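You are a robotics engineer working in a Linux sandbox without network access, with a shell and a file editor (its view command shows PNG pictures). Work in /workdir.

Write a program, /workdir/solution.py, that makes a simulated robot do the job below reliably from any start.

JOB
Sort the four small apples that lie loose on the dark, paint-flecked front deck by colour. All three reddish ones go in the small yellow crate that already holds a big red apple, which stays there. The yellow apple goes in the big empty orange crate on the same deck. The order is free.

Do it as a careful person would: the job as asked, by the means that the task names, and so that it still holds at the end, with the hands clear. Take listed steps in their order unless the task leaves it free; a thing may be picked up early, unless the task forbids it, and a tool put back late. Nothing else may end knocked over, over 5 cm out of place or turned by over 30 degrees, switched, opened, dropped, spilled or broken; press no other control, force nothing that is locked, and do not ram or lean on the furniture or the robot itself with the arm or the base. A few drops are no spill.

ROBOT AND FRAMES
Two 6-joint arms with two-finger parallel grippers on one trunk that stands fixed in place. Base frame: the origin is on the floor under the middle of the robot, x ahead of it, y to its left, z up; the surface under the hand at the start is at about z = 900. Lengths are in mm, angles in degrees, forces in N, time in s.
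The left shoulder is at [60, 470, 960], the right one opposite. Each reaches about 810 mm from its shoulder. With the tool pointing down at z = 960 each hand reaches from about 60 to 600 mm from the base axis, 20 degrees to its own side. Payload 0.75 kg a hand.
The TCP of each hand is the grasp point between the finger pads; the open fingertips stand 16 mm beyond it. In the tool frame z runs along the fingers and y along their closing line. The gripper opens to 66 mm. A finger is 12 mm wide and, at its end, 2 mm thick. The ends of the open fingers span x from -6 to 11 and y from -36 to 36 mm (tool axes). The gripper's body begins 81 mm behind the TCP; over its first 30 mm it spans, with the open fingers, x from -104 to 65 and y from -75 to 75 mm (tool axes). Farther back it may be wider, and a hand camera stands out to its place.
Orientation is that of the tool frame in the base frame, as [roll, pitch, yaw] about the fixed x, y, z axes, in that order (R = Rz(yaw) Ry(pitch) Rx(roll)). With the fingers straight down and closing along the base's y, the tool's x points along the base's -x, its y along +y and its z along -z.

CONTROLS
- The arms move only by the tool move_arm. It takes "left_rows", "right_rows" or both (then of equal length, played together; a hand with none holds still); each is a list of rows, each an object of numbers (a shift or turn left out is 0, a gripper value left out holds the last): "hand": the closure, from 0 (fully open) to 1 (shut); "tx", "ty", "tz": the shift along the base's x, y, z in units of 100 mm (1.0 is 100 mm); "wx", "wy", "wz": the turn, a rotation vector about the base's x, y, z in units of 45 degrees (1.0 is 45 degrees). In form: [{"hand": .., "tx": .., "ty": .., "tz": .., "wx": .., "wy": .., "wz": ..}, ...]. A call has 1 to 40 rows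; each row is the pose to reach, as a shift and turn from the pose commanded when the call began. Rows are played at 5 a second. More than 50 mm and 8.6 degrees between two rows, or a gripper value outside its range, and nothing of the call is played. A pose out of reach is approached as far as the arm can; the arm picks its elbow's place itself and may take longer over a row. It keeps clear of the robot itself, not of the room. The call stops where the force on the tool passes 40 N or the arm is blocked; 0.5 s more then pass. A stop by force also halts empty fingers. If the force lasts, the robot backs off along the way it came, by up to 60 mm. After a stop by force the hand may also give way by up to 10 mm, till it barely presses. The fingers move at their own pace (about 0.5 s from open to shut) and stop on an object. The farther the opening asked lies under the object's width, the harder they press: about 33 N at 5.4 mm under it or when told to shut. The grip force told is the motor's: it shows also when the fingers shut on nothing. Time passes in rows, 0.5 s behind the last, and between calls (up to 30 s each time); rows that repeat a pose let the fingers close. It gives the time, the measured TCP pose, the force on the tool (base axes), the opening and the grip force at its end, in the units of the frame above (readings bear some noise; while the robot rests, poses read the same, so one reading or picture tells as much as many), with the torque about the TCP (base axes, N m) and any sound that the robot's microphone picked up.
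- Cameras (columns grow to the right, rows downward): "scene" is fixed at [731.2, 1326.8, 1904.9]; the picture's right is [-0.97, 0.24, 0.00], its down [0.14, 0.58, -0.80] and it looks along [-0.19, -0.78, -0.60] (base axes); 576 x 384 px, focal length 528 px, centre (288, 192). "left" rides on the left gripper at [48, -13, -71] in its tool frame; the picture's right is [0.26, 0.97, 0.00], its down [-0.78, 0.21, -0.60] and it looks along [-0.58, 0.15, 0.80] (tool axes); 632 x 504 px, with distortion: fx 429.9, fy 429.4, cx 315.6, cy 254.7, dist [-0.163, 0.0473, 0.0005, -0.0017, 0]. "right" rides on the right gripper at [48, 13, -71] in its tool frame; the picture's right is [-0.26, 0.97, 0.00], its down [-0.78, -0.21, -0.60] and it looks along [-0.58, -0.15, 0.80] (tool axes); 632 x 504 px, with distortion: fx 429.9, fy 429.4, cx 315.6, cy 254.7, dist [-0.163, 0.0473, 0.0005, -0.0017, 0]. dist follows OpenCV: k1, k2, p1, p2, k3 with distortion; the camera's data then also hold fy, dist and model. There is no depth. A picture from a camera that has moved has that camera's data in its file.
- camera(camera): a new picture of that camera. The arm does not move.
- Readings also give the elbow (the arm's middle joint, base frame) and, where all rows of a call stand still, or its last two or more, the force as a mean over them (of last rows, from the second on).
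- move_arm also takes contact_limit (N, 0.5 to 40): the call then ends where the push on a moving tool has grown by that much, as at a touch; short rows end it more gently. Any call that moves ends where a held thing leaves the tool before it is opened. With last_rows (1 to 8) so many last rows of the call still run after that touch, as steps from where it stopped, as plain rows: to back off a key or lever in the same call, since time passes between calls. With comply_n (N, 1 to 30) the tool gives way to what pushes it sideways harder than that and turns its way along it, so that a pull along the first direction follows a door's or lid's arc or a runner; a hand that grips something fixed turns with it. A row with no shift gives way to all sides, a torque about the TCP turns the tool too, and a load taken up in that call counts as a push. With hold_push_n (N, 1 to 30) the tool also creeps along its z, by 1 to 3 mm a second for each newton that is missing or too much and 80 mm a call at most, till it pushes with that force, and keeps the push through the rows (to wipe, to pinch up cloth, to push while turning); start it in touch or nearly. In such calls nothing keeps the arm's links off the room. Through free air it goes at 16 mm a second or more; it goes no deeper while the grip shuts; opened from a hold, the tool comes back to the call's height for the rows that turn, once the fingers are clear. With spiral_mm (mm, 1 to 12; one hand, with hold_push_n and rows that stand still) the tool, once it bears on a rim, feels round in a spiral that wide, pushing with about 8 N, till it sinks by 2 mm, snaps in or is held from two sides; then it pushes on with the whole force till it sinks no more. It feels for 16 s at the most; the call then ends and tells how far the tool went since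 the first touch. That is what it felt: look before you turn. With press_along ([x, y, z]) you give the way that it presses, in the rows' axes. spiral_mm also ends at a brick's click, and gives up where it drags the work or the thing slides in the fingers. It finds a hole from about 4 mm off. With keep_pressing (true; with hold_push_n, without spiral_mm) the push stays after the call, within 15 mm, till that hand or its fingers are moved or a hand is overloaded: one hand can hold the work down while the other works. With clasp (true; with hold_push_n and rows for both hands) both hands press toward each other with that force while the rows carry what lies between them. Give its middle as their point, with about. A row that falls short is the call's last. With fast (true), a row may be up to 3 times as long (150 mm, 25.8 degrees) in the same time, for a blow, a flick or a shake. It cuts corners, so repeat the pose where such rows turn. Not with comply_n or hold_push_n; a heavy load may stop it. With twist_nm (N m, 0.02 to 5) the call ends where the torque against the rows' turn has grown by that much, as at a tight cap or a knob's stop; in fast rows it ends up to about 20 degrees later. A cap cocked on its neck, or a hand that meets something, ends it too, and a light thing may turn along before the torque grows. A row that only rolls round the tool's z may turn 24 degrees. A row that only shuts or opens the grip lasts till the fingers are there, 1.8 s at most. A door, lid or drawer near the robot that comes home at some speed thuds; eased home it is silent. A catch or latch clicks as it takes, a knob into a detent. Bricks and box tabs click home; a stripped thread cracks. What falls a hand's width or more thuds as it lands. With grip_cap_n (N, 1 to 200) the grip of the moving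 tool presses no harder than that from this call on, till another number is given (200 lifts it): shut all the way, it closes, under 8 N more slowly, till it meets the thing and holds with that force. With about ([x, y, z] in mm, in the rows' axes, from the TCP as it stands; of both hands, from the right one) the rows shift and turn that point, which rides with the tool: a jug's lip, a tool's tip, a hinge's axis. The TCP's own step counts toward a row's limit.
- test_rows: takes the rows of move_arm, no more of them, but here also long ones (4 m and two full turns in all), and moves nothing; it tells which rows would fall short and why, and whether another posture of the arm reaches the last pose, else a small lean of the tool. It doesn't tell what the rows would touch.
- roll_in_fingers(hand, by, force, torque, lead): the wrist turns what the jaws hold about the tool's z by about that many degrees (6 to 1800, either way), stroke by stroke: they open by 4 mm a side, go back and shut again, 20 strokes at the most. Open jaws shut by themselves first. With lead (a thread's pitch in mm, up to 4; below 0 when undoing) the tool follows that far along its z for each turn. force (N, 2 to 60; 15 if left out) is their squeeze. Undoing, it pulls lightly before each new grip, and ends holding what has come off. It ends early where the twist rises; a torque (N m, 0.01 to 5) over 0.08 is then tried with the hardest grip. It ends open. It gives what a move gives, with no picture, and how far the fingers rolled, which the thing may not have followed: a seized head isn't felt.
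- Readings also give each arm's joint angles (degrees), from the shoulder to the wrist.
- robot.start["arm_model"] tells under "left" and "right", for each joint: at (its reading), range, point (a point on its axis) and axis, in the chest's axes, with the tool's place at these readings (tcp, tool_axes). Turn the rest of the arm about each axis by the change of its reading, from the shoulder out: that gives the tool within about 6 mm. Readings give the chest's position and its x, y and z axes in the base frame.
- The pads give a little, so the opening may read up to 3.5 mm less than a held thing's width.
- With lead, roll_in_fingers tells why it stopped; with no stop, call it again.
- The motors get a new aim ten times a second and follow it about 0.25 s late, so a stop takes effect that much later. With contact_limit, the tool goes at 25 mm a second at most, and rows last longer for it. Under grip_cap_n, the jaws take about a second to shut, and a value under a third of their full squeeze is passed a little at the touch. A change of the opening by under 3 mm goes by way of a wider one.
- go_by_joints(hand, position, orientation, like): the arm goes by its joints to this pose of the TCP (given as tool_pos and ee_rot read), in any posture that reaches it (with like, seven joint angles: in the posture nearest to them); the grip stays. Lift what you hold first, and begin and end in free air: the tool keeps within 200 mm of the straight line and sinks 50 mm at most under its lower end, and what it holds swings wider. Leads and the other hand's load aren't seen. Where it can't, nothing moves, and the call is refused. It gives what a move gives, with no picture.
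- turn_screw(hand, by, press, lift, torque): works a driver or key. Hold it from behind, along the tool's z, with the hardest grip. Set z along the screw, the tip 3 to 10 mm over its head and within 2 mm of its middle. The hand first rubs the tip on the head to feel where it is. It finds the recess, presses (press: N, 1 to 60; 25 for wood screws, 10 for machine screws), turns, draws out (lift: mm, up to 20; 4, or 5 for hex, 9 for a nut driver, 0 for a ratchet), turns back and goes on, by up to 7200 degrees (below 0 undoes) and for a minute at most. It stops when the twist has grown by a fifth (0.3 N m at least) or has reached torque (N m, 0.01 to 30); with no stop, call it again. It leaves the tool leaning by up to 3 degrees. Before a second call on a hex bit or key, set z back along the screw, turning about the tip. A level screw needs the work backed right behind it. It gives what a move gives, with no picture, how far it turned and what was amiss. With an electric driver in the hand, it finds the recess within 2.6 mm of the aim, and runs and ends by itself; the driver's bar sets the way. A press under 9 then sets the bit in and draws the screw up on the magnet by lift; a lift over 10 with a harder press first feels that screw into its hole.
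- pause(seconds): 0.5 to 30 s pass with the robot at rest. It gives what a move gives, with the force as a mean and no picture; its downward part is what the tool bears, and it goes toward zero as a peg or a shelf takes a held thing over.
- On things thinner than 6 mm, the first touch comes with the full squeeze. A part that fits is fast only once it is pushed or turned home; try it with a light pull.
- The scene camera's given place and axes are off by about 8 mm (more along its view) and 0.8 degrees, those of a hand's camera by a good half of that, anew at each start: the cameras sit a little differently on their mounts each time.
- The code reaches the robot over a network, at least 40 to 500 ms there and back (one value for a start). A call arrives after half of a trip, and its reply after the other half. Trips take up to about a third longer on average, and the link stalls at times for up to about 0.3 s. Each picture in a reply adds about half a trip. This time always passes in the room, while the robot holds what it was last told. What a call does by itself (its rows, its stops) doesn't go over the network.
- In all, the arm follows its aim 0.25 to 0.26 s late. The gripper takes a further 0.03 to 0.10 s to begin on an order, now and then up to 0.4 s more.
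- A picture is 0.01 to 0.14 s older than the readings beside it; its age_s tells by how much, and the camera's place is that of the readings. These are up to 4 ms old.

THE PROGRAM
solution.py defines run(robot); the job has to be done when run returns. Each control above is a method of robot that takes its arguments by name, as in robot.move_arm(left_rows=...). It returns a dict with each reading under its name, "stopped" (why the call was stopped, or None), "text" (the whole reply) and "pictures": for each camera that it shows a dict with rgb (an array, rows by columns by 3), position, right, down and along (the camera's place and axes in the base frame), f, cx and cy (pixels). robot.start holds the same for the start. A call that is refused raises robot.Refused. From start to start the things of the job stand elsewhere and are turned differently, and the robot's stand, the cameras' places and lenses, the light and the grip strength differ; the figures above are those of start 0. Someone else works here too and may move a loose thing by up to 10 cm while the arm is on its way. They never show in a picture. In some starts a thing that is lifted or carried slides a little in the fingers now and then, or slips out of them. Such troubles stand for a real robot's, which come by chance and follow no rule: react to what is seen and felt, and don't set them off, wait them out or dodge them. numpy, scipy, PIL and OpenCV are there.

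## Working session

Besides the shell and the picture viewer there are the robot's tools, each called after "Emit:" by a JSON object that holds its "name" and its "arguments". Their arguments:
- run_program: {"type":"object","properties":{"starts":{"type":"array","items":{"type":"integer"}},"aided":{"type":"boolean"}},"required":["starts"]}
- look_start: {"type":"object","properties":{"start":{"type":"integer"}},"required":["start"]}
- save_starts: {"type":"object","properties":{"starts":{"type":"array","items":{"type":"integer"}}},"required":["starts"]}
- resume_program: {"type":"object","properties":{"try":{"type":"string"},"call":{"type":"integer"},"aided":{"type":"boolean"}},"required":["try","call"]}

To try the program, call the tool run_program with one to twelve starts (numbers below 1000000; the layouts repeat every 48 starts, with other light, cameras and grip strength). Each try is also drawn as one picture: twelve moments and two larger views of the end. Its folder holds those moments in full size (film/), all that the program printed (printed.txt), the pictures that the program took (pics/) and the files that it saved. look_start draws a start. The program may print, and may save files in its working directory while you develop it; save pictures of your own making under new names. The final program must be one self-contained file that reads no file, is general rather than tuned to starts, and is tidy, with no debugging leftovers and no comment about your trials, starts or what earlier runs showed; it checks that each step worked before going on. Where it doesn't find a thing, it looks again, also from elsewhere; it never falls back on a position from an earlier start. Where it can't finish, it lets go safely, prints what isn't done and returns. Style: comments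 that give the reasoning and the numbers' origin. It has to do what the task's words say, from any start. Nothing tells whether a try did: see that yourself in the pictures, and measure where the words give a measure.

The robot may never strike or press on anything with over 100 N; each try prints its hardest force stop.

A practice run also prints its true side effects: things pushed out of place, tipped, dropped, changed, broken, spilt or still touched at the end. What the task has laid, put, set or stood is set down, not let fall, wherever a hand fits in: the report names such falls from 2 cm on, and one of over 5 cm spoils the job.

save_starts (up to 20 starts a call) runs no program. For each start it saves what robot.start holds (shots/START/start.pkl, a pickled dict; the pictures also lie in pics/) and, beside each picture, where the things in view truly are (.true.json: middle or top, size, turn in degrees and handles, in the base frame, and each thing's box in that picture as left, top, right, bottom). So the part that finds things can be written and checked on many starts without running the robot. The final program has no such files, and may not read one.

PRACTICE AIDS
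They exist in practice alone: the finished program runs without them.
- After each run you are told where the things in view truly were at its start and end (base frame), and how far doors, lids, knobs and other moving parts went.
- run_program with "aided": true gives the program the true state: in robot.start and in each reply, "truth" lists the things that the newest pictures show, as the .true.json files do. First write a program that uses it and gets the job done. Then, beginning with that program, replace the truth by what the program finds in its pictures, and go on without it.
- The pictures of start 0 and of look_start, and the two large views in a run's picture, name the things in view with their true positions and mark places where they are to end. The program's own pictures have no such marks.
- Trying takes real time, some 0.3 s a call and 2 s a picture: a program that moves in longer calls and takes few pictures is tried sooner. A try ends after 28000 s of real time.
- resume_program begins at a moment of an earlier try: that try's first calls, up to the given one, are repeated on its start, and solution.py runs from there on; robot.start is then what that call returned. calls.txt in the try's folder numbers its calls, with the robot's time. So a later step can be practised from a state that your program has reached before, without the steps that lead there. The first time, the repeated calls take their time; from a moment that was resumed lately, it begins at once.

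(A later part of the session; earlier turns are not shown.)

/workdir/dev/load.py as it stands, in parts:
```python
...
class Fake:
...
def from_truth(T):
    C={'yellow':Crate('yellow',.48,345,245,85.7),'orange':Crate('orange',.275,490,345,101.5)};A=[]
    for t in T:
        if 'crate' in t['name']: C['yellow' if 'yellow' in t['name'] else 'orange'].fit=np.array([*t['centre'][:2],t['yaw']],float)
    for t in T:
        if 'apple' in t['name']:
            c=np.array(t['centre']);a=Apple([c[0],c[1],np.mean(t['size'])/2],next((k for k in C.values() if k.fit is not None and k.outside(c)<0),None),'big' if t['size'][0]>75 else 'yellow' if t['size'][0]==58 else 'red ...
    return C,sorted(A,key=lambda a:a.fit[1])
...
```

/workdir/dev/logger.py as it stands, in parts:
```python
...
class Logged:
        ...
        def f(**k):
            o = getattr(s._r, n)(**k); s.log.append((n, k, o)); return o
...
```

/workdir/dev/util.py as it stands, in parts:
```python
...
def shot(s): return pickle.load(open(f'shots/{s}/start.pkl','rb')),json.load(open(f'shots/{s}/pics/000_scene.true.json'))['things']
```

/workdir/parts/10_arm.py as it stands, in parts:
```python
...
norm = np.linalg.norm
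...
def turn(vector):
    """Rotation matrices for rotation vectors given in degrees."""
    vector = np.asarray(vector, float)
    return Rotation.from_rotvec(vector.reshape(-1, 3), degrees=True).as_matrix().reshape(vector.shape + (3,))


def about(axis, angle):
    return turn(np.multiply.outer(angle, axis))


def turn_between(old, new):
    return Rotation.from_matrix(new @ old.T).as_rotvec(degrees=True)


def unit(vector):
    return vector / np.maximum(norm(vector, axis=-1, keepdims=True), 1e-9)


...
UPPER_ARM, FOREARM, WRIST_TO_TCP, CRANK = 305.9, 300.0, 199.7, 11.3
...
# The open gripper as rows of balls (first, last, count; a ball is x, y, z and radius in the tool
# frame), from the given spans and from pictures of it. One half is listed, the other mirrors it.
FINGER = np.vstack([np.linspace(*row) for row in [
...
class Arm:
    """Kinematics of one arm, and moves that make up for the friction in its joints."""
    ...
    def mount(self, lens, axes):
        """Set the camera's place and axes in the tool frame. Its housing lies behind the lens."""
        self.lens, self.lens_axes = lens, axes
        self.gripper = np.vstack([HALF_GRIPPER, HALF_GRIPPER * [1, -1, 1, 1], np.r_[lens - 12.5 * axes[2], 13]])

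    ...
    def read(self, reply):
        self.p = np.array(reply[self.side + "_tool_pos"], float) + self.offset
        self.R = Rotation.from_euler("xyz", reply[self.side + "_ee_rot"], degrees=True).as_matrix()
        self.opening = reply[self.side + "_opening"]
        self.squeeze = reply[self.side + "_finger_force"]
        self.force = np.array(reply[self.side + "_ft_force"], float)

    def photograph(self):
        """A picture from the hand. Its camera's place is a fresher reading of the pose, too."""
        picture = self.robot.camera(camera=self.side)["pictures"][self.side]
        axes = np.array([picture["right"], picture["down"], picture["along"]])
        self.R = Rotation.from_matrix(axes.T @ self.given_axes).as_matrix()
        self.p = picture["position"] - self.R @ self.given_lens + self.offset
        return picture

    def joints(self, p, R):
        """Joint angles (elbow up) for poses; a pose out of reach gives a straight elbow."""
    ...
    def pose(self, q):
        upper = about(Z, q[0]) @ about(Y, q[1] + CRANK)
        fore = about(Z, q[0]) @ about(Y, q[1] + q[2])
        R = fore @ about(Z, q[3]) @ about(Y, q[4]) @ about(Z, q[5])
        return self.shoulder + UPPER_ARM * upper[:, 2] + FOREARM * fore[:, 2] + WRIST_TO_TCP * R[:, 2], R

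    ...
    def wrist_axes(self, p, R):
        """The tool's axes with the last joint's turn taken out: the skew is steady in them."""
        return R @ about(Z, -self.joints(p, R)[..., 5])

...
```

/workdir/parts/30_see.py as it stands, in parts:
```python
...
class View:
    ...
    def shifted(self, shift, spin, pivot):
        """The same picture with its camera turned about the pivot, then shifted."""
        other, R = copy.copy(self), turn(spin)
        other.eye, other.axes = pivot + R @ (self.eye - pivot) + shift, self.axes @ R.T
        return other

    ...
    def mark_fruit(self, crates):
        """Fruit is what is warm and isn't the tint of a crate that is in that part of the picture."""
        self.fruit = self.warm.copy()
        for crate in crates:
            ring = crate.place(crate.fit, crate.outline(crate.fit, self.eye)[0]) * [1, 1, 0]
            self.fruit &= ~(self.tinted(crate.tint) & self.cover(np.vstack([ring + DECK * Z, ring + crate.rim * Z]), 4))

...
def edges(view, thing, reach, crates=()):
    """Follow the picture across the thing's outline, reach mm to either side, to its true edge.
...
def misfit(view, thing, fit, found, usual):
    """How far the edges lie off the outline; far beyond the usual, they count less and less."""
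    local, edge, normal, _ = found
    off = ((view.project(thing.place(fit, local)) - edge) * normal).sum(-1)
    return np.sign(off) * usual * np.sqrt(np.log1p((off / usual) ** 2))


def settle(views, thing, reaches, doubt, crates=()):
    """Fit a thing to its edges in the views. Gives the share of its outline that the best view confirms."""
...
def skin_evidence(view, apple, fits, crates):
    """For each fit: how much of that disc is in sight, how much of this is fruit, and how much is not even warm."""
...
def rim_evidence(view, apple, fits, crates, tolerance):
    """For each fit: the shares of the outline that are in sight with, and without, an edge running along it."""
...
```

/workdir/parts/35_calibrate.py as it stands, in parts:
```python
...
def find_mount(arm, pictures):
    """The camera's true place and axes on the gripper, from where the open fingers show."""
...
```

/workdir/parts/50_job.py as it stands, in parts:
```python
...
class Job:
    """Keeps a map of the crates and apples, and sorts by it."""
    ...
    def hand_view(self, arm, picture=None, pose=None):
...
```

View /workdir/g.png

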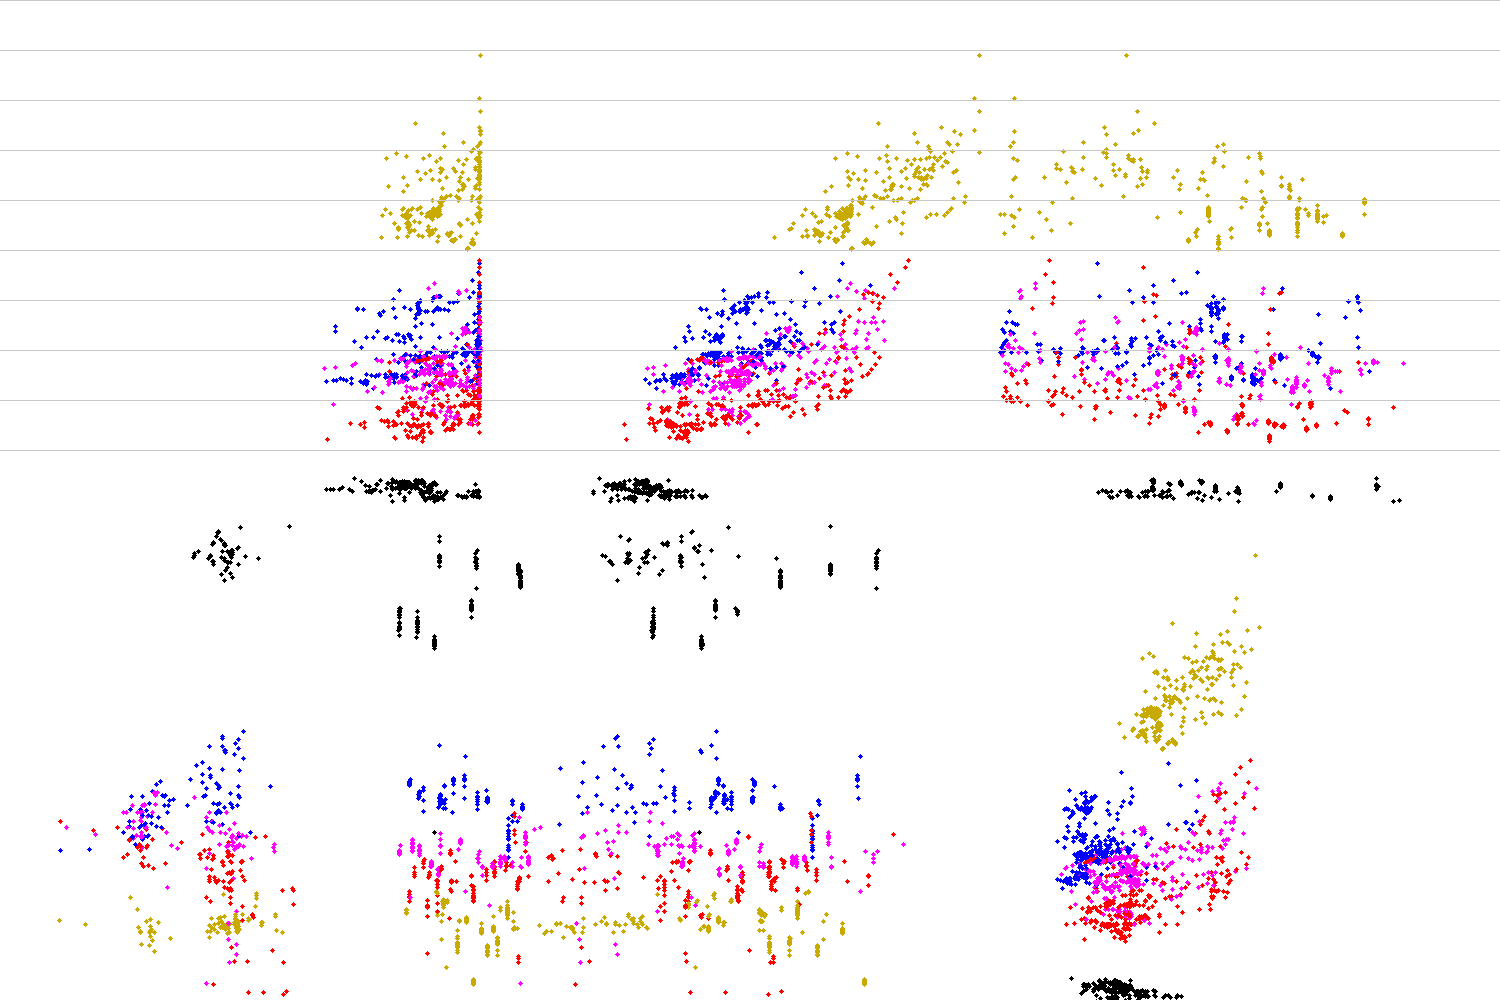

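```bash
cd /workdir && cat > dev/joints.py <<'EOF'
exec(open('/workdir/dev/load.py').read())
def jac(arm,q):
    p,R=arm.pose(q);J=[]
    for e in np.eye(6)*.01:
        p1,R1=arm.pose(q+e);J.append(np.r_[(p1-p)/1000/np.radians(.01),turn_between(R,R1)/.01])
    return np.array(J)
def trace(run):
    log=pickle.load(open(f'/workdir/runs/{run}/log.pkl','rb'))[0];A={h:Arm(Fake(log[0][2]),h) for h in('left','right')};out=[]
    for i,(n,k,o) in enumerate(log):
        if n=='go_by_joints':a=A[k['hand']];a.command=np.array(k['position']),Rotation.from_euler('xyz',k['orientation'],degrees=True).as_matrix();a.read(o)
        if n!='move_arm':continue
        h='left' if 'left_rows' in k else 'right';a=A[h];p0,R0=a.command;q0=a.joints(a.p,a.R);c0=a.joints(p0,R0)
        rows=[(p0+100*np.array([r['tx'],r['ty'],r['tz']]),turn(45*np.array([r['wx'],r['wy'],r['wz']]))@R0) for r in k[h+'_rows']]
        a.read(o);q=a.joints(a.p,a.R);a.command=(a.p,a.R) if o['stopped'] else rows[-1]
        out.append(dict(i=i,h=h,q0=q0,c0=c0,q=q,c=a.joints(*rows[-1]),rows=[a.joints(*r) for r in rows],F=a.force,tau=jac(a,q)@np.r_[a.force,o[h+'_moment']],stop=o['stopped'],reach=norm((a.p-a.shoulder)[:2]),qr=np.delete(o[h+'_joint angles'],2)*[-a.sign,1,1,-a.sign,1,-a.sign],p=a.p))
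    return out
if __name__=='__main__':
    np.set_printoptions(precision=2)
    for t in trace(sys.argv[1]):
        if int(sys.argv[2])<=t['i']<=int(sys.argv[3]):
            j=[1,2,4];print(t['i'],len(t['rows']),'q',t['q'][j],'dq',(t['q']-t['q0'])[j],'dc',(t['c']-t['c0'])[j],'q-c',(t['q']-t['c'])[j],'tau',t['tau'][j],'F %.0f z %.0f'%(norm(t['F']),t['p'][2]),'STOP' if t['stop'] else '')
EOF
python dev/joints.py 009_start1 64 82| sed 's/  */ /g'; echo; python dev/joints.py 009_start11 89 103| sed 's/  */ /g'; echo;  python dev/joints.py 009_start11 120 134| sed 's/  */ /g'; echo; python dev/joints.py 009_start6 68 80| sed 's/  */ /g'
```

```text
64 1 q [25.9 90.18 19.05] dq [ 0.12 -0.12 -0.54] dc [0. 0. 0.] q-c [0.55 0.46 0.17] tau [-1.47 0.31 0.59] F 6 z 938 
66 4 q [22.6 90.22 19.33] dq [-3.3 0.04 0.29] dc [-5.38 0. 0.26] q-c [2.63 0.5 0.2 ] tau [ 3.98 -0.5 -1.23] F 15 z 972 
67 12 q [48.74 38.06 31.16] dq [ 26.14 -52.17 11.83] dc [ 29.45 -55.48 13.46] q-c [-0.68 3.81 -1.44] tau [2.59 5.75 4.08] F 35 z 1037 
70 6 q [56.71 35.08 32.72] dq [ 7.98 -2.97 1.56] dc [ 6.64 0. -0. ] q-c [0.66 0.84 0.12] tau [0.6 2.93 2.53] F 22 z 953 
71 3 q [57.28 34.96 32.37] dq [ 0.57 -0.13 -0.35] dc [ 1.61 0.03 -0. ] q-c [-0.38 0.68 -0.22] tau [-4.58 -1.37 0.67] F 13 z 947 
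73 1 q [58.16 34.82 32.75] dq [ 0.88 -0.14 0.37] dc [0. 0. 0.] q-c [0.49 0.54 0.15] tau [0.08 3.12 2.87] F 27 z 936 
74 6 q [56.48 35.99 32.47] dq [-1.68 1.18 -0.28] dc [-6.98 2.1 -0.67] q-c [ 5.79 -0.38 0.55] tau [1.58 5.11 4.06] F 36 z 949 STOP
77 16 q [55.46 37.07 32.69] dq [-1.66 1.02 -0.03] dc [-25.61 12.37 41.47] q-c [ 24.59 -11.3 -41.26] tau [0.89 4.11 3.3 ] F 30 z 953 STOP
80 16 q [54.03 37.98 32.56] dq [-1.77 0.76 -0.09] dc [-17.99 5.83 6.42] q-c [16.57 -4.92 -6.54] tau [-1.68 0.04 0.59] F 9 z 965 STOP
82 16 q [39.96 42.97 41.05] dq [-14.52 4.54 8.49] dc [-17.36 5.39 8.29] q-c [ 3.29 -0.4 0.19] tau [ 0.08 -5.28 -5.01] F 35 z 1077 

89 1 q [ 9.1 107.34 40.27] dq [ 0.04 0.06 -0.07] dc [0. 0. 0.] q-c [ 0.26 -0.06 0.38] tau [-3.34 -2.68 -0.32] F 8 z 930 
91 4 q [ 5.23 107.41 40.34] dq [-3.87 0.06 0.07] dc [-5.83 0. 0.27] q-c [2.22 0.01 0.18] tau [ 1.29 -2.85 -2.28] F 14 z 960 
92 16 q [21.34 69.95 47.59] dq [ 16.11 -37.46 7.25] dc [ 17.85 -38.47 7.71] q-c [ 0.47 1.02 -0.28] tau [2.91 6.64 3.81] F 22 z 1061 
93 12 q [45.57 35.1 54.91] dq [ 24.23 -34.85 7.32] dc [ 24.14 -34.78 6.95] q-c [0.57 0.94 0.09] tau [4.97 7.41 5.68] F 34 z 1035 
96 5 q [52.53 34.95 55.25] dq [ 6.96 -0.14 0.34] dc [ 6.46 0.8 -0.01] q-c [ 1.07 -0. 0.44] tau [4.29 6.94 5.55] F 33 z 951 
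97 2 q [53.83 35.44 54.83] dq [ 1.3 0.48 -0.42] dc [ 1.73 -0. -0. ] q-c [0.64 0.48 0.02] tau [-3.28 -2.99 -1.54] F 10 z 932 
99 1 q [54.18 34.69 55.41] dq [ 0.34 -0.75 0.58] dc [0. 0. 0.] q-c [ 0.98 -0.27 0.6 ] tau [3.5 6.5 5.44] F 33 z 932 
100 5 q [49. 38.11 54.05] dq [-5.18 3.42 -1.37] dc [-7.26 3.16 -0.79] q-c [ 3.07 -0.01 0.03] tau [ 0.48 -2.95 -3.44] F 22 z 973 
101 16 q [39.25 42.44 54.02] dq [-9.75 4.33 -0.02] dc [-9.53 4.16 -0.28] q-c [2.85 0.17 0.28] tau [ 0.61 -2.31 -2.61] F 17 z 1055 
102 16 q [34.25 46.75 53.87] dq [-5. 4.31 -0.15] dc [-5.09 4.76 -0.35] q-c [ 2.95 -0.28 0.48] tau [-0.66 -5.54 -4.92] F 30 z 1080 
103 16 q [28.88 51.83 53.32] dq [-5.37 5.07 -0.55] dc [-5.09 4.76 -0.35] q-c [2.66 0.03 0.29] tau [-1.29 -6.05 -4.8 ] F 29 z 1104 

120 16 q [25.77 60.94 74.68] dq [-5.42 -7.37 -0.39] dc [-3.43 -7.47 -1.06] q-c [0.58 0.78 0.42] tau [2.91 6.4 4.67] F 21 z 1037 
121 16 q [31. 52.47 73.46] dq [ 5.23 -8.47 -1.22] dc [ 5.2 -8.39 -1.27] q-c [0.61 0.7 0.46] tau [2.34 4.91 3.86] F 17 z 1037 
122 16 q [39.18 41.16 71.6 ] dq [ 8.17 -11.31 -1.86] dc [ 8.17 -11.54 -1.73] q-c [0.61 0.93 0.33] tau [3.57 6.95 5.99] F 29 z 1034 
123 7 q [45.12 33.31 70.72] dq [ 5.94 -7.85 -0.88] dc [ 5.67 -7.35 -1.1 ] q-c [0.88 0.43 0.56] tau [3.78 6.49 6.08] F 31 z 1034 
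126 6 q [52.78 33.55 70.56] dq [ 7.66 0.24 -0.16] dc [ 7.8 0.8 -0.08] q-c [ 0.74 -0.13 0.48] tau [-2.56 -2.26 -1.13] F 8 z 944 
127 3 q [53.38 33.2 70.46] dq [ 0.6 -0.35 -0.1 ] dc [ 1.82 0. -0.02] q-c [-0.48 -0.48 0.39] tau [-2.82 2.15 4.52] F 28 z 940 
129 1 q [54.31 32.77 70.58] dq [ 0.93 -0.42 0.12] dc [0. 0. 0.] q-c [ 0.45 -0.91 0.51] tau [-8.95 -7.71 -4.01] F 26 z 932 
130 7 q [52.11 29.86 72.12] dq [-2.2 -2.91 1.54] dc [-5.41 -3.28 1.32] q-c [ 3.67 -0.53 0.73] tau [ 3.35 0.85 -1.16] F 10 z 975 
131 1 q [52.11 29.6 72.21] dq [-0. -0.26 0.09] dc [0. 0. 0.] q-c [ 3.66 -0.79 0.82] tau [ 3.37 0.73 -1.34] F 10 z 976 
132 1 q [51.99 29.68 72.16] dq [-0.12 0.07 -0.05] dc [0. 0. 0.] q-c [ 3.54 -0.72 0.77] tau [ 3.91 1.59 -0.56] F 8 z 978 
133 16 q [41.41 36.06 68.26] dq [-10.58 6.38 -3.9 ] dc [-9.92 5.69 -3.52] q-c [ 2.89 -0.03 0.39] tau [ 3.13 1.43 -0.25] F 6 z 1053 
134 16 q [33.56 43.69 63.21] dq [-7.85 7.63 -5.05] dc [-7.55 7.32 -4.94] q-c [2.58 0.28 0.28] tau [-1.99 -5.92 -5.04] F 29 z 1090 

68 4 q [ 15.57 100.69 30.1 ] dq [-3.22 -0.02 0.32] dc [-5.53 -0. 0.41] q-c [2.52 0.77 0.17] tau [ 4.18 1.57 -0.17] F 10 z 957 
69 15 q [48.62 36.65 37.51] dq [ 33.04 -64.04 7.41] dc [ 34.95 -64.02 7.32] q-c [0.61 0.75 0.25] tau [2.58 5.54 4.29] F 32 z 1033 
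72 6 q [55.5 36.31 37.48] dq [ 6.89 -0.34 -0.02] dc [ 6.83 0. -0.01] q-c [0.67 0.41 0.24] tau [2.14 4.67 3.58] F 28 z 947 
73 3 q [56.28 36.51 37.5 ] dq [0.77 0.2 0.01] dc [ 1.63 0.8 -0. ] q-c [-0.2 -0.19 0.26] tau [-6.74 -4.42 -1.42] F 11 z 936 
75 1 q [56.9 36.69 37.52] dq [0.62 0.18 0.02] dc [0. 0. 0.] q-c [ 0.42 -0.01 0.28] tau [-4.17 -3.25 -1.33] F 9 z 927 
76 6 q [53.62 36.74 37.79] dq [-3.28 0.05 0.27] dc [-6.69 0.79 -0.18] q-c [ 3.84 -0.75 0.74] tau [-1.53 -1.73 -1.02] F 7 z 967 STOP
79 16 q [30.54 53.47 81. ] dq [-23.29 16.16 43.45] dc [-25.65 16.42 43.7 ] q-c [ 2.57 0.31 -0.49] tau [ 0.05 -4.08 -4.29] F 20 z 1029 
80 7 q [ 26.26 61.93 104.43] dq [-4.28 8.45 23.43] dc [-4.29 8.94 23.39] q-c [ 2.57 -0.17 -0.45] tau [-0.32 -5.55 -5.03] F 25 z 1029 
```

```bash
cd /workdir && cat > /tmp/f.py <<'EOF'
__name__='x'
exec(open('/workdir/dev/joints.py').read())
np.set_printoptions(precision=2)
runs=[r.split('/')[-1] for r in sorted(glob.glob('runs/00[89]_*'))]
TT={r:trace(r) for r in runs};pickle.dump(TT,open('/tmp/tt.pkl','wb'))
for r,T in TT.items():
  for h in('left','right'):
    o=[]
    S=[t for t in T if t['h']==h and not t['stop'] and len(t['rows'])>1]
    for t in S:
        t['d']=np.sign(t['rows'][-1]-t['rows'][-2])*(np.abs(t['rows'][-1]-t['rows'][-2])>.1)*(np.abs(t['q']-t['q0'])>1.5)
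        sh=np.array([60,470 if h=='left' else -470,960.]);q=t['q'];el=UPPER_ARM*(about(Z,q[0])@about(Y,q[1]+CRANK))[:,2];u=unit(t['p']-sh);t['hh']=norm(np.cross(el,u));t['Fr']=t['F']@u
    for j in(0,1,2,4):
        for d in(1,-1):
            v=np.array([(t['q']-t['c'])[j]/(t['reach']/500 if j==1 else 1) for t in S if t['d'][j]==d]);o.append('%5.2f~%.2f'%(np.median(v),np.median(np.abs(v-np.median(v)))*1.5) if len(v) else '          ')
    m=[t['Fr']*t['hh']/1000 for t in S]
    print(r[4:].ljust(8),h[0],*o,'Nm %.1f %.1f'%(min(m),max(m)))
    for t in T:
        if t['stop'] and t['h']==h:print('     STOP',t['i'],t['q0'],t['rows'][min(2,len(t['rows'])-1)]-t['c0'],t['stop'][:18])
EOF
python /tmp/f.py; grep -v seen runs/009_start4/dbg.txt | sed 's/  */ /g' | cut -c1-200 | grep -v map | sed -n '6,30p'
```

```text
start2   l -0.20~0.12  0.16~0.02  0.15~0.12  2.76~0.32  0.02~0.13  0.70~0.24 -0.10~0.18  0.28~0.15 Nm -4.9 5.6
start2   r -0.23~0.06  0.10~0.04  0.14~0.23  2.63~0.24 -0.16~0.17  0.73~0.32 -0.22~0.16  0.43~0.17 Nm -5.9 6.7
start1   l -0.42~0.06 -0.04~0.03  0.28~0.31  2.26~0.27 -0.12~0.55  0.83~0.83  0.04~0.24  0.25~0.19 Nm -5.0 5.8
start1   r -0.14~0.10  0.11~0.18  0.22~0.27  2.26~0.20  0.06~0.34  0.76~0.49 -0.16~0.27  0.40~0.21 Nm -5.2 6.2
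     STOP 74 [24.7  58.16 34.82 -6.44 32.75 17.99] [-0.3  -5.08  1.32 -0.05 -0.26 -0.01] stopped in row 3 (
     STOP 77 [24.65 57.12 36.05 -6.45 32.72 17.77] [ 0.01 -7.63 -0.   -0.06  0.08  0.  ] stopped in row 3 (
     STOP 80 [24.68 55.8  37.21 -6.98 32.65 18.15] [ 0.03 -7.52  0.   -0.2  -0.01  0.15] stopped in row 3 (
start11  l -0.02~0.04  0.16~0.06  0.28~0.18  2.43~0.12 -0.02~0.21  0.77~0.52 -0.10~0.25  0.35~0.19 Nm -5.4 6.0
start11  r -0.16~0.08  0.10~0.04  0.32~0.22  2.18~0.13  0.00~0.24  0.90~0.30 -0.12~0.25  0.28~0.20 Nm -4.9 5.5
start13  l -0.21~0.14  0.17~0.11  0.21~0.16  2.42~0.33 -0.12~0.26  0.79~0.29 -0.19~0.15  0.36~0.29 Nm -5.5 5.9
start13  r -0.23~0.09  0.17~0.17  0.21~0.20  2.20~0.21 -0.08~0.27  0.80~0.37 -0.24~0.22  0.44~0.36 Nm -5.2 5.8
start15  l -0.19~0.21  0.02~0.08  0.25~0.44  2.87~0.25 -0.22~0.25  0.75~0.67 -0.16~0.39  0.16~0.49 Nm -5.6 6.1
start15  r -0.21~0.07  0.16~0.15  0.39~0.25  2.18~0.25 -0.06~0.36  0.76~0.39 -0.12~0.37  0.39~0.32 Nm -4.7 5.5
start19  l -0.19~0.10  0.14~0.13  0.03~0.33  2.50~0.36  0.03~0.28  0.95~0.62 -0.31~0.35  0.22~0.32 Nm -5.2 5.7
start19  r -0.20~0.08  0.16~0.10  0.20~0.24  2.69~0.38  0.03~0.23  0.70~0.29 -0.34~0.20  0.34~0.32 Nm -5.1 5.6
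start4   l -0.26~0.16  0.03~0.20  0.28~0.22  2.48~0.46 -0.40~0.31  0.78~0.34 -0.11~0.26  0.35~0.30 Nm -5.5 6.0
start4   r -0.16~0.07  0.24~0.11  0.14~0.23  2.49~0.36 -0.11~0.34  0.86~0.26 -0.21~0.18  0.41~0.25 Nm -5.4 6.0
     STOP 105 [ 24.93  58.71  33.48 -12.27  21.28   3.13] [0. 0. 0. 0. 0. 0.] stopped in row 1 (
start6   l -0.19~0.08  0.08~0.22  0.30~0.09  2.49~0.24 -0.29~0.11  0.76~0.18 -0.12~0.08  0.39~0.15 Nm -5.2 6.0
start6   r -0.18~0.07  0.15~0.10  0.20~0.16  2.39~0.24 -0.10~0.12  0.85~0.37 -0.27~0.19  0.27~0.17 Nm -5.4 6.1
     STOP 76 [ 21.95  56.9   36.69 -12.85  37.52  24.72] [-0.14 -4.93  0.39  0.03  0.05 -0.05] stopped in row 6 (
start9   l -0.11~0.09  0.17~0.17  0.16~0.22  2.63~0.32 -0.11~0.28  0.68~0.39 -0.14~0.21  0.40~0.24 Nm -5.1 6.0
start9   r -0.19~0.12  0.17~0.09  0.06~0.27  2.48~0.33 -0.03~0.31  0.76~0.33 -0.21~0.20  0.33~0.26 Nm -5.0 5.8
#53 SETBACK a closer look doesn't show the same apple [(array([ 290.4, 467.2, 1183.2]), array([11. , -1.3, 10. ])), (array([ 456.4, -309.1, 1035.9]), array([-23.1, -10. , -10.2]))]
#56 plan right red [ 415.4 -132.4 31.4] 31.0 snug False slant 2.9 cost 6.8 0.2 q [ 43. 32. 67. 2. 85. -23.] TRUE 60.0 [ 1.6 -4.6 0.7] narrow@91
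#66 grip 56.6 27.5 [2.5 1.6 5.4] [4.8 3.6 9.6]
#72 put 5.8 gap 9.5 8.9 spot [ 628.5 -217.8 934.9] tip 15.0 lean 14.4 q [25. 51. 33. -4. 80. 59.] 55.7
#75 down [0.6 1.3 3.3] [-18.4 -8.2 3.5] 55.8 RELERR [-2.2 -0.1 -0.2] tilt 14
#82 plan right red [ 449.5 -217.7 32.5] 33.4 snug True slant 1.0 cost 10.1 4.5 q [ 34. 23. 83. -1. 72. -34.] TRUE 66.0 [ 2.5 -3.3 1.8] narrow@65
#92 grip 63.8 27.3 [ 2.3 -1. -0.8] [ 5.8 6. 11.8]
#98 put 12.6 gap 4.9 4.9 spot [ 764.1 -165.2 937. ] tip 62.5 lean 62.7 q [ 24. 61. 34. -10. 21. 1.] 62.6
#101 down [ 1.1 2.7 10.6] [-20.3 -9.3 10.1] 62.4 RELERR [-0.3 -2.6 -2.6] tilt 57
#104 loose? 57.3 0.9
#105 SETBACK the right arm stopped: stopped in row 1 (right hand): the force on the tool passed its limit at 40 N (the readings are from after the stop); the commanded pose is now the measured one [(a
#110 SETBACK a closer look doesn't show the same apple [(array([ 290.4, 467.2, 1183.2]), array([11. , -1.3, 10. ])), (array([ 454.9, -305.5, 1034. ]), array([24.1, 10.3, 5.8]))]
#113 plan right yellow [ 443. -307.1 32.5] 31.3 snug False slant 0.4 cost 0.2 0.2 q [ 24. 7. 108. -2. 49. -0.] TRUE 61.0 [ 1. -0.9 -0.2] narrow@51
#122 grip 55.8 28.0 [ 3.6 -0.3 -0.8] [-2.1 -1. 4.9]
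#127 put 0.1 gap 15.7 15.7 spot [449.6 -23.8 928.2] tip 1.2 lean 14.9 q [50. 41. 54. -2. 69. 3.] 55.8
#130 down [ 1.5 -0.6 0.9] [-13.7 -17.1 2.3] 55.8 RELERR [-5.5 -1.5 0.9] tilt 1
#143 plan left yellow [449.4 -24.5 33.3] 31.4 snug False slant 3.1 cost 0.5 0.5 q [-50. 43. 52. -6. 60. 4.] TRUE 61.0 [ 1.6 -5.5 -0.9] narrow@53
#153 grip 54.2 27.4 [ 0.8 0.9 -5.8] [-15.6 18. 0.1]
#159 put 1.4 gap 13.8 13.8 spot [603.3 332.7 935.3] tip 1.2 lean 26.9 q [-14. 27. 80. -2. 47. -5.] 54.2
#162 down [-1. -1.9 -1.2] [ 3.8 -0.7 7.9] 54.2 RELERR [-9.4 0.2 2.9] tilt 1
#197 crate moved yellow [ 0.3 -2.9 -1.1] 25.0 50.0
#200 crate moved yellow [1.4 5.8 0.8] 8.3 33.3
#264 crate moved yellow [-0.3 -3.3 -1. ] 22.9 50.0
#298 SETBACK the apple isn't where it was [(array([ 289.2, 466.1, 1183.8]), array([10.8, -0.9, 12.9])), (array([ 446. , 88.6, 1037.2]), array([-17.4, -26.2, -8.9]))]
#327 crate moved yellow [ 0.3 -2.7 -1. ] 25.0 50.0
```

```bash
cd /workdir && cat > dev/truecal.py <<'EOF'
exec(open('/workdir/dev/load.py').read())
def hand_shots(run):
    log=pickle.load(open(f'/workdir/runs/{run}/log.pkl','rb'))[0];job=Job(Fake(log[0][2]));A={a.side:a for a in job.arms};S={'left':[],'right':[]};T={}
    for i,(n,k,o) in enumerate(log):
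        for t in o.get('truth') or []:T[t['size'][0]]=t
        if 'left_opening' in o:last=o
        if n=='camera' and k['camera']!='scene':
            a=A[k['camera']];a.robot.camera=lambda camera,o=o:o;pic=a.photograph();S[a.side].append(dict(i=i,pic=pic,p=a.p,R=a.R,op=last[a.side+'_opening'],T=list(T.values())))
    for h,a in A.items():
        a.mount(*find_mount(a,[log[0][2]['pictures'][h]]+[s['pic'] for s in S[h][:3]]))
        for s in S[h]:
            a.opening=s['op'];a.loaded=s['op']<65;s['v']=job.hand_view(a,s['pic'],(s['p'],s['R']));s['W']=a.wrist_axes(s['p'],s['R']);s['q']=a.joints(s['p'],s['R'])
            C,s['A']=from_truth(s['T']);s['C']=list(C.values())
    return job,A,S,log
if __name__=='__main__':
  for run in sys.argv[1:]:
    job,A,S,log=hand_shots(run);cal=np.array(open(f'runs/{run}/dbg.txt').readline().split('[')[1].split(']')[0].split(),float).reshape(2,6)
    for h,e0 in zip(('right','left'),cal):
        e=e0.copy();SS=S[h][:30]
        V=lambda s,e:s['v'].shifted(e[:3],s['W']@e[3:],s['p'])
        for reach in(15,8,4,3):
            F=[(s,c,edges(V(s,e),c,reach)) for s in SS for c in s['C']];F=[f for f in F if len(f[2][0])>4]
            e=least_squares(lambda e:np.concatenate([misfit(V(s,e),c,c.fit,f,reach/2) for s,c,f in F]+[e/20]),e).x
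        print(run,h,'online',e0,'true',e,'mount',A[h].lens-A[h].given_lens,turn_between(A[h].given_axes.T,A[h].lens_axes.T))
        for s in SS:
            if s['op']<65 and s['op']>40:
                t=min([t for t in s['T'] if t['size'][0]<70],key=lambda t:norm(t['centre']-s['p']));ax=turn(s['W']@e[3:])@s['R']
                print('    ',s['i'],int(t['size'][0]),s['q'].round(),'in hand',(t['centre']-s['p']-e[:3])@ax,s['op'])
EOF
python dev/truecal.py 009_start11 009_start1 | sed 's/  */ /g'
```

```text
009_start11 right online [-3.2 -0.1 2.8 -4.1 2.4 4.1] true [ 1.1 -6. 2.7 -2.7 0.7 3.2] mount [ 5.2 -1.1 -1. ] [ 0. 0. -0.]
 63 60 [ 48. 31. 82. 14. 24. -32.] in hand [ 0.6 -4.9 -7.5] 52.4
 67 60 [ 31. 51. 36. -24. 32. 20.] in hand [ 3.8 -5.6 -5.1] 52.4
 70 60 [ 31. 59. 34. -23. 32. 19.] in hand [ 3.5 -5.3 -5.5] 52.4
 90 61 [ 28. 9. 107. 1. 40. 10.] in hand [5.9 1.1 1.7] 56.9
 95 61 [ 29. 46. 34. 8. 55. -163.] in hand [ 3.9 -0.4 -0.2] 56.7
 98 61 [ 29. 54. 35. 8. 55. -163.] in hand [ 4.5 -0.3 -0.5] 56.7
 118 66 [32. 34. 68. 22. 75. 84.] in hand [10.8 3.3 -0.4] 63.8
 125 66 [ 31. 46. 32. -24. 71. -146.] in hand [1.8 2.5 6.3] 63.1
 128 66 [ 31. 54. 32. -23. 71. -147.] in hand [2.2 2. 6.4] 63.1
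009_start11 left online [ 3.4 0.4 1.4 -2.3 -1.6 4.9] true [-0.5 -3.2 1. -0.4 -1.9 4.1] mount [-1. 3.8 -1.5] [-0. 0.1 -0.1]
 32 58 [-40. 38. 59. -3. 73. -1.] in hand [-1. -0.8 -5.1] 55.9
 36 58 [-2. 11. 79. -3. 67. -4.] in hand [-3.2 2.1 -6.6] 55.0
 39 58 [-2. 26. 79. -2. 67. -5.] in hand [-3.3 2.8 -6. ] 55.0
009_start1 right online [ 0.2 0.4 -2.6 1. 0.9 4.4] true [ 0.4 -1.4 -4.7 0.9 1.1 3.6] mount [-2.2 -3.7 1.5] [ 0.4 -0.2 -0.3]
 65 60 [ 45. 26. 90. -29. 19. 41.] in hand [ 6.4 -4.7 -1.7] 53.5
 69 60 [25. 49. 38. -6. 31. 18.] in hand [ 9.1 -1. -0.3] 53.5
 72 60 [25. 57. 35. -6. 33. 18.] in hand [ 9. -1.3 -3.5] 52.9
 112 66 [ 41. 33. 69. -22. 66. -117.] in hand [14.7 3.7 3. ] 63.6
 116 66 [ 24. 42. 37. -21. 67. -153.] in hand [11.6 2.4 5.3] 63.4
 119 66 [ 24. 50. 38. -20. 66. -153.] in hand [11.7 3. 3.4] 63.4
 141 61 [ 12. 19. 92. 26. 60. -73.] in hand [ 4.1 0.8 -0.3] 55.9
 146 61 [ 24. 42. 40. 2. 56. -161.] in hand [ 7.7 -0.3 2.6] 55.9
 149 61 [ 24. 50. 39. 2. 56. -161.] in hand [ 6.9 -0.7 1. ] 55.9
009_start1 left online [-0.2 0.7 4.6 0.2 -2. 0.9] true [-2.6 -1.1 4.3 0.8 -2.1 0.4] mount [ 0.3 -5.6 -2.4] [-0.2 0. 0.1]
 33 58 [-44. 43. 55. 2. 58. -5.] in hand [-5.1 -1.6 -4.1] 54.6
 38 58 [ 6. 18. 75. 2. 48. -4.] in hand [-6.1 1.8 -5.9] 54.6
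 41 58 [ 6. 32. 74. 2. 48. -3.] in hand [-5.7 1.8 -4.9] 54.6
```

```bash
cd /workdir && cat > dev/infos.py <<'EOF'
__name__='x'
exec(open('/workdir/dev/truecal.py').read())
import os
for run in sys.argv[1:]:
    job,A,S,log=hand_shots(run);cal=np.array(open(f'runs/{run}/dbg.txt').readline().split('[')[1].split(']')[0].split(),float).reshape(2,6);out=[]
    for h,e0 in zip(('right','left'),cal):
        for s in S[h][:60]:
            e=e0.copy();V=lambda e:s['v'].shifted(e[:3],s['W']@e[3:],s['p'])
            AP=[a for a in s['A'] if a.t['centre'][2]<950 and norm(a.centre-s['p'])>25 and a.crate is None]
            V(e).mark_fruit(s['C']);v=V(e);v.mark_fruit(s['C']);s['v'].fruit=v.fruit
            for reach in(20,10,5,3):
                F=[(c,edges(V(e),c,reach)) for c in s['C']];F=[f for f in F if len(f[1][0])>4]
                res=lambda e:np.concatenate([np.zeros(1)]+[.5*misfit(V(e),c,c.fit,f,reach/2) for c,f in F])
                r=least_squares(lambda e:np.r_[res(e),(e-e0)/[8,8,8,2,2,2]],e);e=r.x
            M=np.eye(6);M[3:,3:]=s['W'];J=r.jac[:-6]@M.T;b=J@(M@e)-r.fun[:-6];Js,bs=[J],[b]
            for a in AP: # direction to the outline's middle
                true=np.array(a.t['centre'],float);a.fit[2]+=1.5;v=V(e)
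                if skin_evidence(v,a,a.fit[None],s['C'])[0][0]<.8:continue
                settle([v],a,(14,8,4,3),[20,20,3],s['C'])
                if rim_evidence(v,a,a.fit[None],s['C'],2)[0][0]<.7:continue
                true[2]+={58:0,60:3,61:3,66:0}[a.t['size'][0]]
                u=unit(a.centre-v.eye);P=(np.eye(3)-np.outer(u,u))/2.;Ja=P@np.c_[np.eye(3),np.cross(np.eye(3),a.centre-s['p']).T*np.pi/180]
                Js.append(Ja);bs.append(Ja@(M@e)+P@(true-a.centre))
            held=None
            if 40<s['op']<65:
                t=min([t for t in s['T'] if t['size'][0]<70],key=lambda t:norm(t['centre']-s['p']));held=(t['size'][0],np.array(t['centre'],float))
            out.append(dict(h=h,i=s['i'],p=s['p'],R=s['R'],q=s['q'],W=s['W'],J=np.vstack(Js),b=np.concatenate(bs),held=held,op=s['op']))
    pickle.dump(out,open(f'/tmp/info_{run}.pkl','wb'))
EOF
(python dev/infos.py 008_start2 009_start1 009_start11 009_start4 009_start13 & python dev/infos.py 009_start6 009_start15 009_start19 009_start9; wait)
cat > dev/models.py <<'EOF'
__name__='x'
exec(open('/workdir/dev/joints.py').read())
d,_=shot(0);ARM={h:Arm(Fake(d),h) for h in('left','right')};O=np.zeros((3,3));I=np.eye(3)
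def basis(s):
    J=jac(ARM[s['h']],s['q']).T*np.array([1000*np.pi/180]*3+[1]*3)[:,None];Wa=about(Z,s['q'][0]);Fo=Wa@about(Y,s['q'][1]+s['q'][2])@about(Z,s['q'][3])
    return dict(j=J*3,jr=J*np.array([0,0,0,3,3,3])[:,None],bt=np.r_[I,O]*5,br=np.r_[O,I]*3,wr=np.r_[O,s['W']]*4,wt=np.r_[s['W'],O]*5,tt=np.r_[s['R'],O]*4,tr=np.r_[O,s['R']]*1,at=np.r_[Wa,O]*5,ar=np.r_[O,Wa]*3,sag=J[:,1:5]*J[2,1:5]*.3,ft=np.r_[Fo,O]*5)
D=[]
for f in sorted(glob.glob('/tmp/info_*.pkl')):
    S=pickle.load(open(f,'rb'))
    for s in S:s['B']=basis(s)
    for h in('right','left'):D.append((f[10:-4],h,[s for s in S if s['h']==h]))
def fit(S,keys):
    n=sum(S[0]['B'][k].shape[1] for k in keys);groups=[];last=None
    for s in S:
        if s['held'] and not last:groups.append([])
        if s['held']:groups[-1].append(s)
        last=s['held']
    N=n+3*len(groups);A=[];b=[]
    for s in S:
        s['M']=np.hstack([s['B'][k] for k in keys]);A.append(np.pad(s['J']@s['M'],[(0,0),(0,N-n)]));b.append(s['b'])
    nv=sum(map(len,b));floor=sum(np.linalg.lstsq(np.r_[s['J'],np.eye(6)/30],np.r_[s['b'],np.zeros(6)])[1].sum() for s in S)
    for g,G in enumerate(groups):
        for s in G:
            a=np.zeros((3,N));a[:,:n]=s['M'][:3];a[:,n+3*g:n+3*g+3]=s['R'];A.append(a);b.append(s['held'][1]-s['p'])
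    nh=sum(map(len,b));A.append(np.diag(np.r_[np.ones(n),np.tile([1/8,1/1.5,1/8],len(groups))]));b.append(np.zeros(N))
    A=np.vstack(A);b=np.concatenate(b);x=np.linalg.lstsq(A,b)[0];r=A@x-b
    return x,(r[:nv]**2).sum()-floor,(r[nv:nh]**2).sum(),(r[nh:]**2).sum(),np.linalg.slogdet(A.T@A)[1]
if len(sys.argv)>1:
  for keys in sys.argv[1:]:
    R=np.array([fit(S,keys.split('+'))[1:] for _,_,S in D]);print(keys.ljust(22),R.sum(0).round(),int(R.sum()),R.sum(1).astype(int))
EOF
python dev/models.py bt+wr j j+tr j+tr+tt j+sag j+sag+tr+tt j+bt j+wt j+bt+tr j+wt+tr j+bt+sag+tr bt+jr bt+wr+tr bt+wr+wt bt+wr+wt+tr+tt at+wr at+jr at+wr+wt j+wr j+wr+bt+tr j+wr+bt+tr+tt+sag+wt+at+ar+br+jr
```

```text
bt+wr                  [31140.   594.   148.   951.] 32832 [ 521   77  343   87  390  162 6451 3467  260   80 4925 1798 1357 4277  617  596 3274 4142]
j                      [23009.   578.   121.  1075.] 24782 [ 332   73  328  133  106  156 3610 3431  241   68 5059 1008  542 2222  370  183 3212 3699]
j+tr                   [21025.   557.   130.  1284.] 22995 [ 323   80  260  141  115  153 3264 3266  199   73 4592 1005  304 2097  338  178 2936 3661]
j+tr+tt                [19404.   566.   135.  1504.] 21608 [ 312   87  248  140  120  126 2995 3142  190   78 4535  994  279 1802  317  141 2786 3306]
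j+sag                  [19497.   602.   272.  1365.] 21735 [ 324   77  246  123  111  126 3244 3102  227   65 4210  929  242 1893  306  155 3073 3273]
j+sag+tr+tt            [17128.   535.   286.  1735.] 19684 [ 298   92  210  134  128  123 2780 2973  187   77 3769  823  237 1707  251  136 2760 2989]
j+bt                   [17157.   310.   188.  1268.] 18922 [ 312   79  176   71  108  121 2846 1255  199   66 4393  719  514 1560  137  176 3086 3096]
j+wt                   [21032.   488.   131.  1289.] 22939 [ 319   77  269  117  111  150 3367 3042  199   65 4835  940  302 2091  283  180 2944 3639]
j+bt+tr                [15759.   304.   203.  1469.] 17734 [ 311   84  178   77  111  129 2812 1205  180   67 3910  729  169 1471  130  161 2912 3089]
j+wt+tr                [19401.   473.   143.  1476.] 21492 [ 327   84  259  123  121  152 3039 2908  189   72 4591  947  274 1793  291  144 2788 3382]
j+bt+sag+tr            [14655.   302.   235.  1717.] 16908 [ 318   86  191   80  120  122 2710 1181  186   72 3628  676  172 1439  143  142 2790 2843]
bt+jr                  [20125.   532.   240.  1102.] 21999 [ 495   66  270   78  301  123 3228 1474  215   62 5040  899  878 2117  317  211 3079 3137]
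bt+wr+tr               [27584.   639.   185.  1160.] 29568 [ 491   78  316   80  384  142 6398 2542  228   74 4486 1695  660 3910  554  524 2956 4041]
bt+wr+wt               [25594.   392.   314.  1175.] 27474 [ 449   78  258   68  361  109 6051 2689  250   75 4012 1215  602 3610  418  348 3006 3867]
bt+wr+wt+tr+tt         [22167.   366.   383.  1526.] 24442 [ 403   85  179   79  338  114 6022 2117  220   77 3879 1161  381 2587  275  299 2763 3454]
at+wr                  [30629.   736.   197.   946.] 32507 [ 547   83  329  110  389  158 6373 3621  260   79 5021 1384 1366 4398  637  516 3236 3993]
at+jr                  [21698.   684.   213.  1098.] 23692 [ 503   70  271  112  310  128 3324 2471  218   63 5163  909  894 2309  330  219 3055 3333]
at+wr+wt               [26543.   586.   350.  1134.] 28612 [ 405   82  267  112  354  115 5798 2987  250   72 4318 1330  658 4268  457  398 2958 3776]
j+wr                   [21375.   502.    97.  1318.] 23291 [ 272   82  312  121  115  159 3401 2905  232   72 4753 1005  498 2107  287  192 3100 3671]
j+wr+bt+tr             [15360.   272.   186.  1691.] 17509 [ 278   88  190   83  122  131 2791 1185  187   75 3735  737  173 1461  141  162 2879 3082]
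j+wr+bt+tr+tt+sag+wt+at+ar+br+jr [11986.   258.   408.  2585.] 15236 [ 269  112  215  107  156  135 2420 1105  215   96 3093  471  217 1255  171  152 2660 2380]
```

```bash
cd /workdir && python - <<'EOF'
s=open('dev/models.py').read()
s=s.replace("if len(sys.argv)>1:","""for _,_,S in D:
    for it in range(40):
        x=fit(S,'j+wr+bt+tr+sag+wt'.split('+'))[0]
        ex=[((s['J']@s['M']@x[:s['M'].shape[1]]-s['b'])**2).sum()-np.linalg.lstsq(np.r_[s['J'],np.eye(6)/30],np.r_[s['b'],np.zeros(6)])[1].sum() for s in S]
        if max(ex)<25:break
        s=S[np.argmax(ex)];s['J']=s['J']*0;s['b']=s['b']*0
if len(sys.argv)>1:""")
s+="""
  for keys in sys.argv[-2:]:
    for n,h,S in D:x=fit(S,keys.split('+'))[0];print(n,h,(x[:S[0]['M'].shape[1]]*np.concatenate([dict(j=[3]*6,bt=[5]*3,sag=[1]*4,tr=[1]*3,br=[3]*3,wr=[4]*3,tt=[4]*3)[k] for k in keys.split('+')])))
"""
open('dev/models.py','w').write(s)
EOF
python dev/models.py bt+wr j+tr j+tt j+sag j+sag+tr+tt j+wt j+bt+tr j+bt+sag j+br j+bt+br j+bt+tt bt+jr j+wr j+wr+bt+tr j j+bt | sed 's/  */ /g'
```

```text
bt+wr [15340. 515. 135. 940.] 16930 [ 409 77 343 87 390 162 4367 2281 260 80 353 936 1357 3547 617 516 431 708]
j+tr [4686. 521. 95. 1268.] 6570 [ 141 80 260 141 115 153 572 1583 199 73 580 459 304 919 338 136 250 260]
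j+tt [4355. 539. 110. 1319.] 6322 [ 137 80 244 136 112 131 534 1537 195 72 639 410 290 767 381 126 281 241]
j+sag [4229. 502. 164. 1347.] 6242 [ 145 77 246 123 111 126 493 1478 227 65 582 471 242 762 306 120 356 303]
j+sag+tr+tt [3034. 418. 149. 1708.] 5308 [ 144 92 210 134 128 123 335 1476 187 77 462 358 237 511 251 100 226 250]
j+wt [4665. 478. 107. 1273.] 6523 [ 129 77 269 117 111 150 560 1442 199 65 602 458 302 972 283 134 326 318]
j+bt+tr [1371. 173. 132. 1450.] 3125 [134 84 178 77 111 129 218 173 180 67 402 117 169 430 130 112 250 155]
j+bt+sag [1564. 169. 148. 1520.] 3401 [141 79 190 74 115 116 235 189 193 67 387 121 230 479 149 112 329 188]
j+br [4046. 520. 110. 1377.] 6053 [142 84 329 131 111 148 541 968 223 78 602 329 496 803 286 128 353 292]
j+bt+br [1746. 199. 134. 1542.] 3621 [132 88 193 83 117 118 248 216 201 72 330 120 415 515 131 125 322 183]
j+bt+tt [1467. 143. 123. 1495.] 3227 [133 81 168 76 107 121 201 189 178 70 429 113 235 441 131 111 272 162]
bt+jr [4870. 456. 179. 1087.] 6592 [ 295 66 270 78 301 123 725 531 215 62 555 466 878 1073 317 146 320 164]
j+wr [4804. 519. 85. 1303.] 6711 [ 133 82 312 121 115 159 580 1342 232 72 402 489 498 1018 287 145 354 362]
j+wr+bt+tr [1135. 167. 132. 1668.] 3102 [138 88 190 83 122 131 232 182 187 75 275 126 173 406 141 117 258 169]
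j [5796. 551. 101. 1064.] 7512 [ 137 73 328 133 106 156 716 1609 241 68 630 480 542 1028 370 137 372 376]
j+bt [2159. 197. 129. 1254.] 3738 [135 79 176 71 108 121 242 208 199 66 418 107 514 511 137 119 327 192]
008_start2 right [ 1.3 0.2 -0.5 -3.6 0.4 0.5]
008_start2 left [-0.7 0.3 -0.7 1.6 -0.1 -1.7]
009_start1 right [ 0. 0.5 -0.5 -1. 1.1 4.3]
009_start1 left [ 0.1 -1.4 2. -0.9 -2.6 0.9]
009_start11 right [-1.4 -0.4 0.1 3.6 0.7 0.5]
009_start11 left [-0.2 -0.7 1.1 0.2 -2. 4.3]
009_start13 right [ 0.9 0.6 -0.2 -3.1 0.7 1.5]
009_start13 left [ 0.9 -1. 0.8 -3.3 -1.8 -6.7]
009_start15 right [ 0.3 -0.6 0.9 -0.9 -1.1 -1.1]
009_start15 left [ 0.5 -1.4 1.4 -1.8 -1.7 2. ]
009_start19 right [-0.5 -1.1 1.4 1.6 -1.2 0.6]
009_start19 left [ 1.2 0.7 -1.1 -3.1 2.4 3.6]
009_start4 right [-0.6 0.2 -0.7 1. 1.6 2.2]
009_start4 left [-1.7 0.3 -0.8 4.3 -0.6 -0.5]
009_start6 right [-0.7 -1.4 1. 2.5 -1.1 -1.3]
009_start6 left [ 0.9 -0. -0.4 -2. 1.7 -4.4]
009_start9 right [-0.3 -0.3 0.3 0.5 -0.1 1.1]
009_start9 left [ 0.6 -0.5 0.2 -1.6 -0.1 -1.1]
008_start2 right [ 1.1 0.4 -0.4 -3.5 0.4 0.4 -0.9 2.4 2.2]
008_start2 left [-0.5 0.1 -0.3 1.6 -0.3 -1.5 -0.7 -1.9 0.3]
009_start1 right [ 0. -0.7 1. -0.9 1.1 4.3 6.7 2.4 -0.8]
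009_start1 left [ 0.2 -0. 0.4 -0.7 -2.4 0.4 -7.2 0.9 3.7]
009_start11 right [-1.1 -0.3 0.1 3.5 0.6 0.6 0.9 -2.5 0.9]
009_start11 left [-0. 0.3 0.2 0.3 -2.1 4.1 -5.3 -0. 4.2]
009_start13 right [ 1.2 0.1 0.7 -3.1 1. 1.6 7.3 0.3 5. ]
009_start13 left [ 0.9 -0.2 -0.1 -3.9 -2.4 -6.3 -9.2 6.3 1.2]
009_start15 right [ 0.2 -0.2 0.7 -1. -1.5 -1. -4.2 -0.1 1.4]
009_start15 left [ 0.6 -0.5 0.6 -1.9 -1.7 2. -3.6 1.5 2.2]
009_start19 right [ 0.2 1.1 -2. 1.4 0. 1.1 -1.9 -11.1 2.6]
009_start19 left [ 0.8 0.1 -0.2 -3.5 2.5 3.1 8.2 4.4 2.3]
009_start4 right [-0.5 0.1 -0.2 1. 1.4 2.3 1.9 -1.3 3.3]
009_start4 left [-1.4 0.5 2. 4.6 -3.7 -0.1 -7.2 -3.4 15. ]
009_start6 right [ -0.7 0.2 -0.9 2.2 -1.3 -1.3 -10.4 -2.4 -0.5]
009_start6 left [ 0.6 -0.6 1.3 -2.2 0.7 -4.7 6. 1.5 6.1]
009_start9 right [-0.3 0.4 0. 0.5 -0.3 1.1 -2.4 -0.6 6.4]
009_start9 left [ 0.6 0.2 -0.4 -1.8 -0.2 -1.3 -3.2 2.6 2.8]
```

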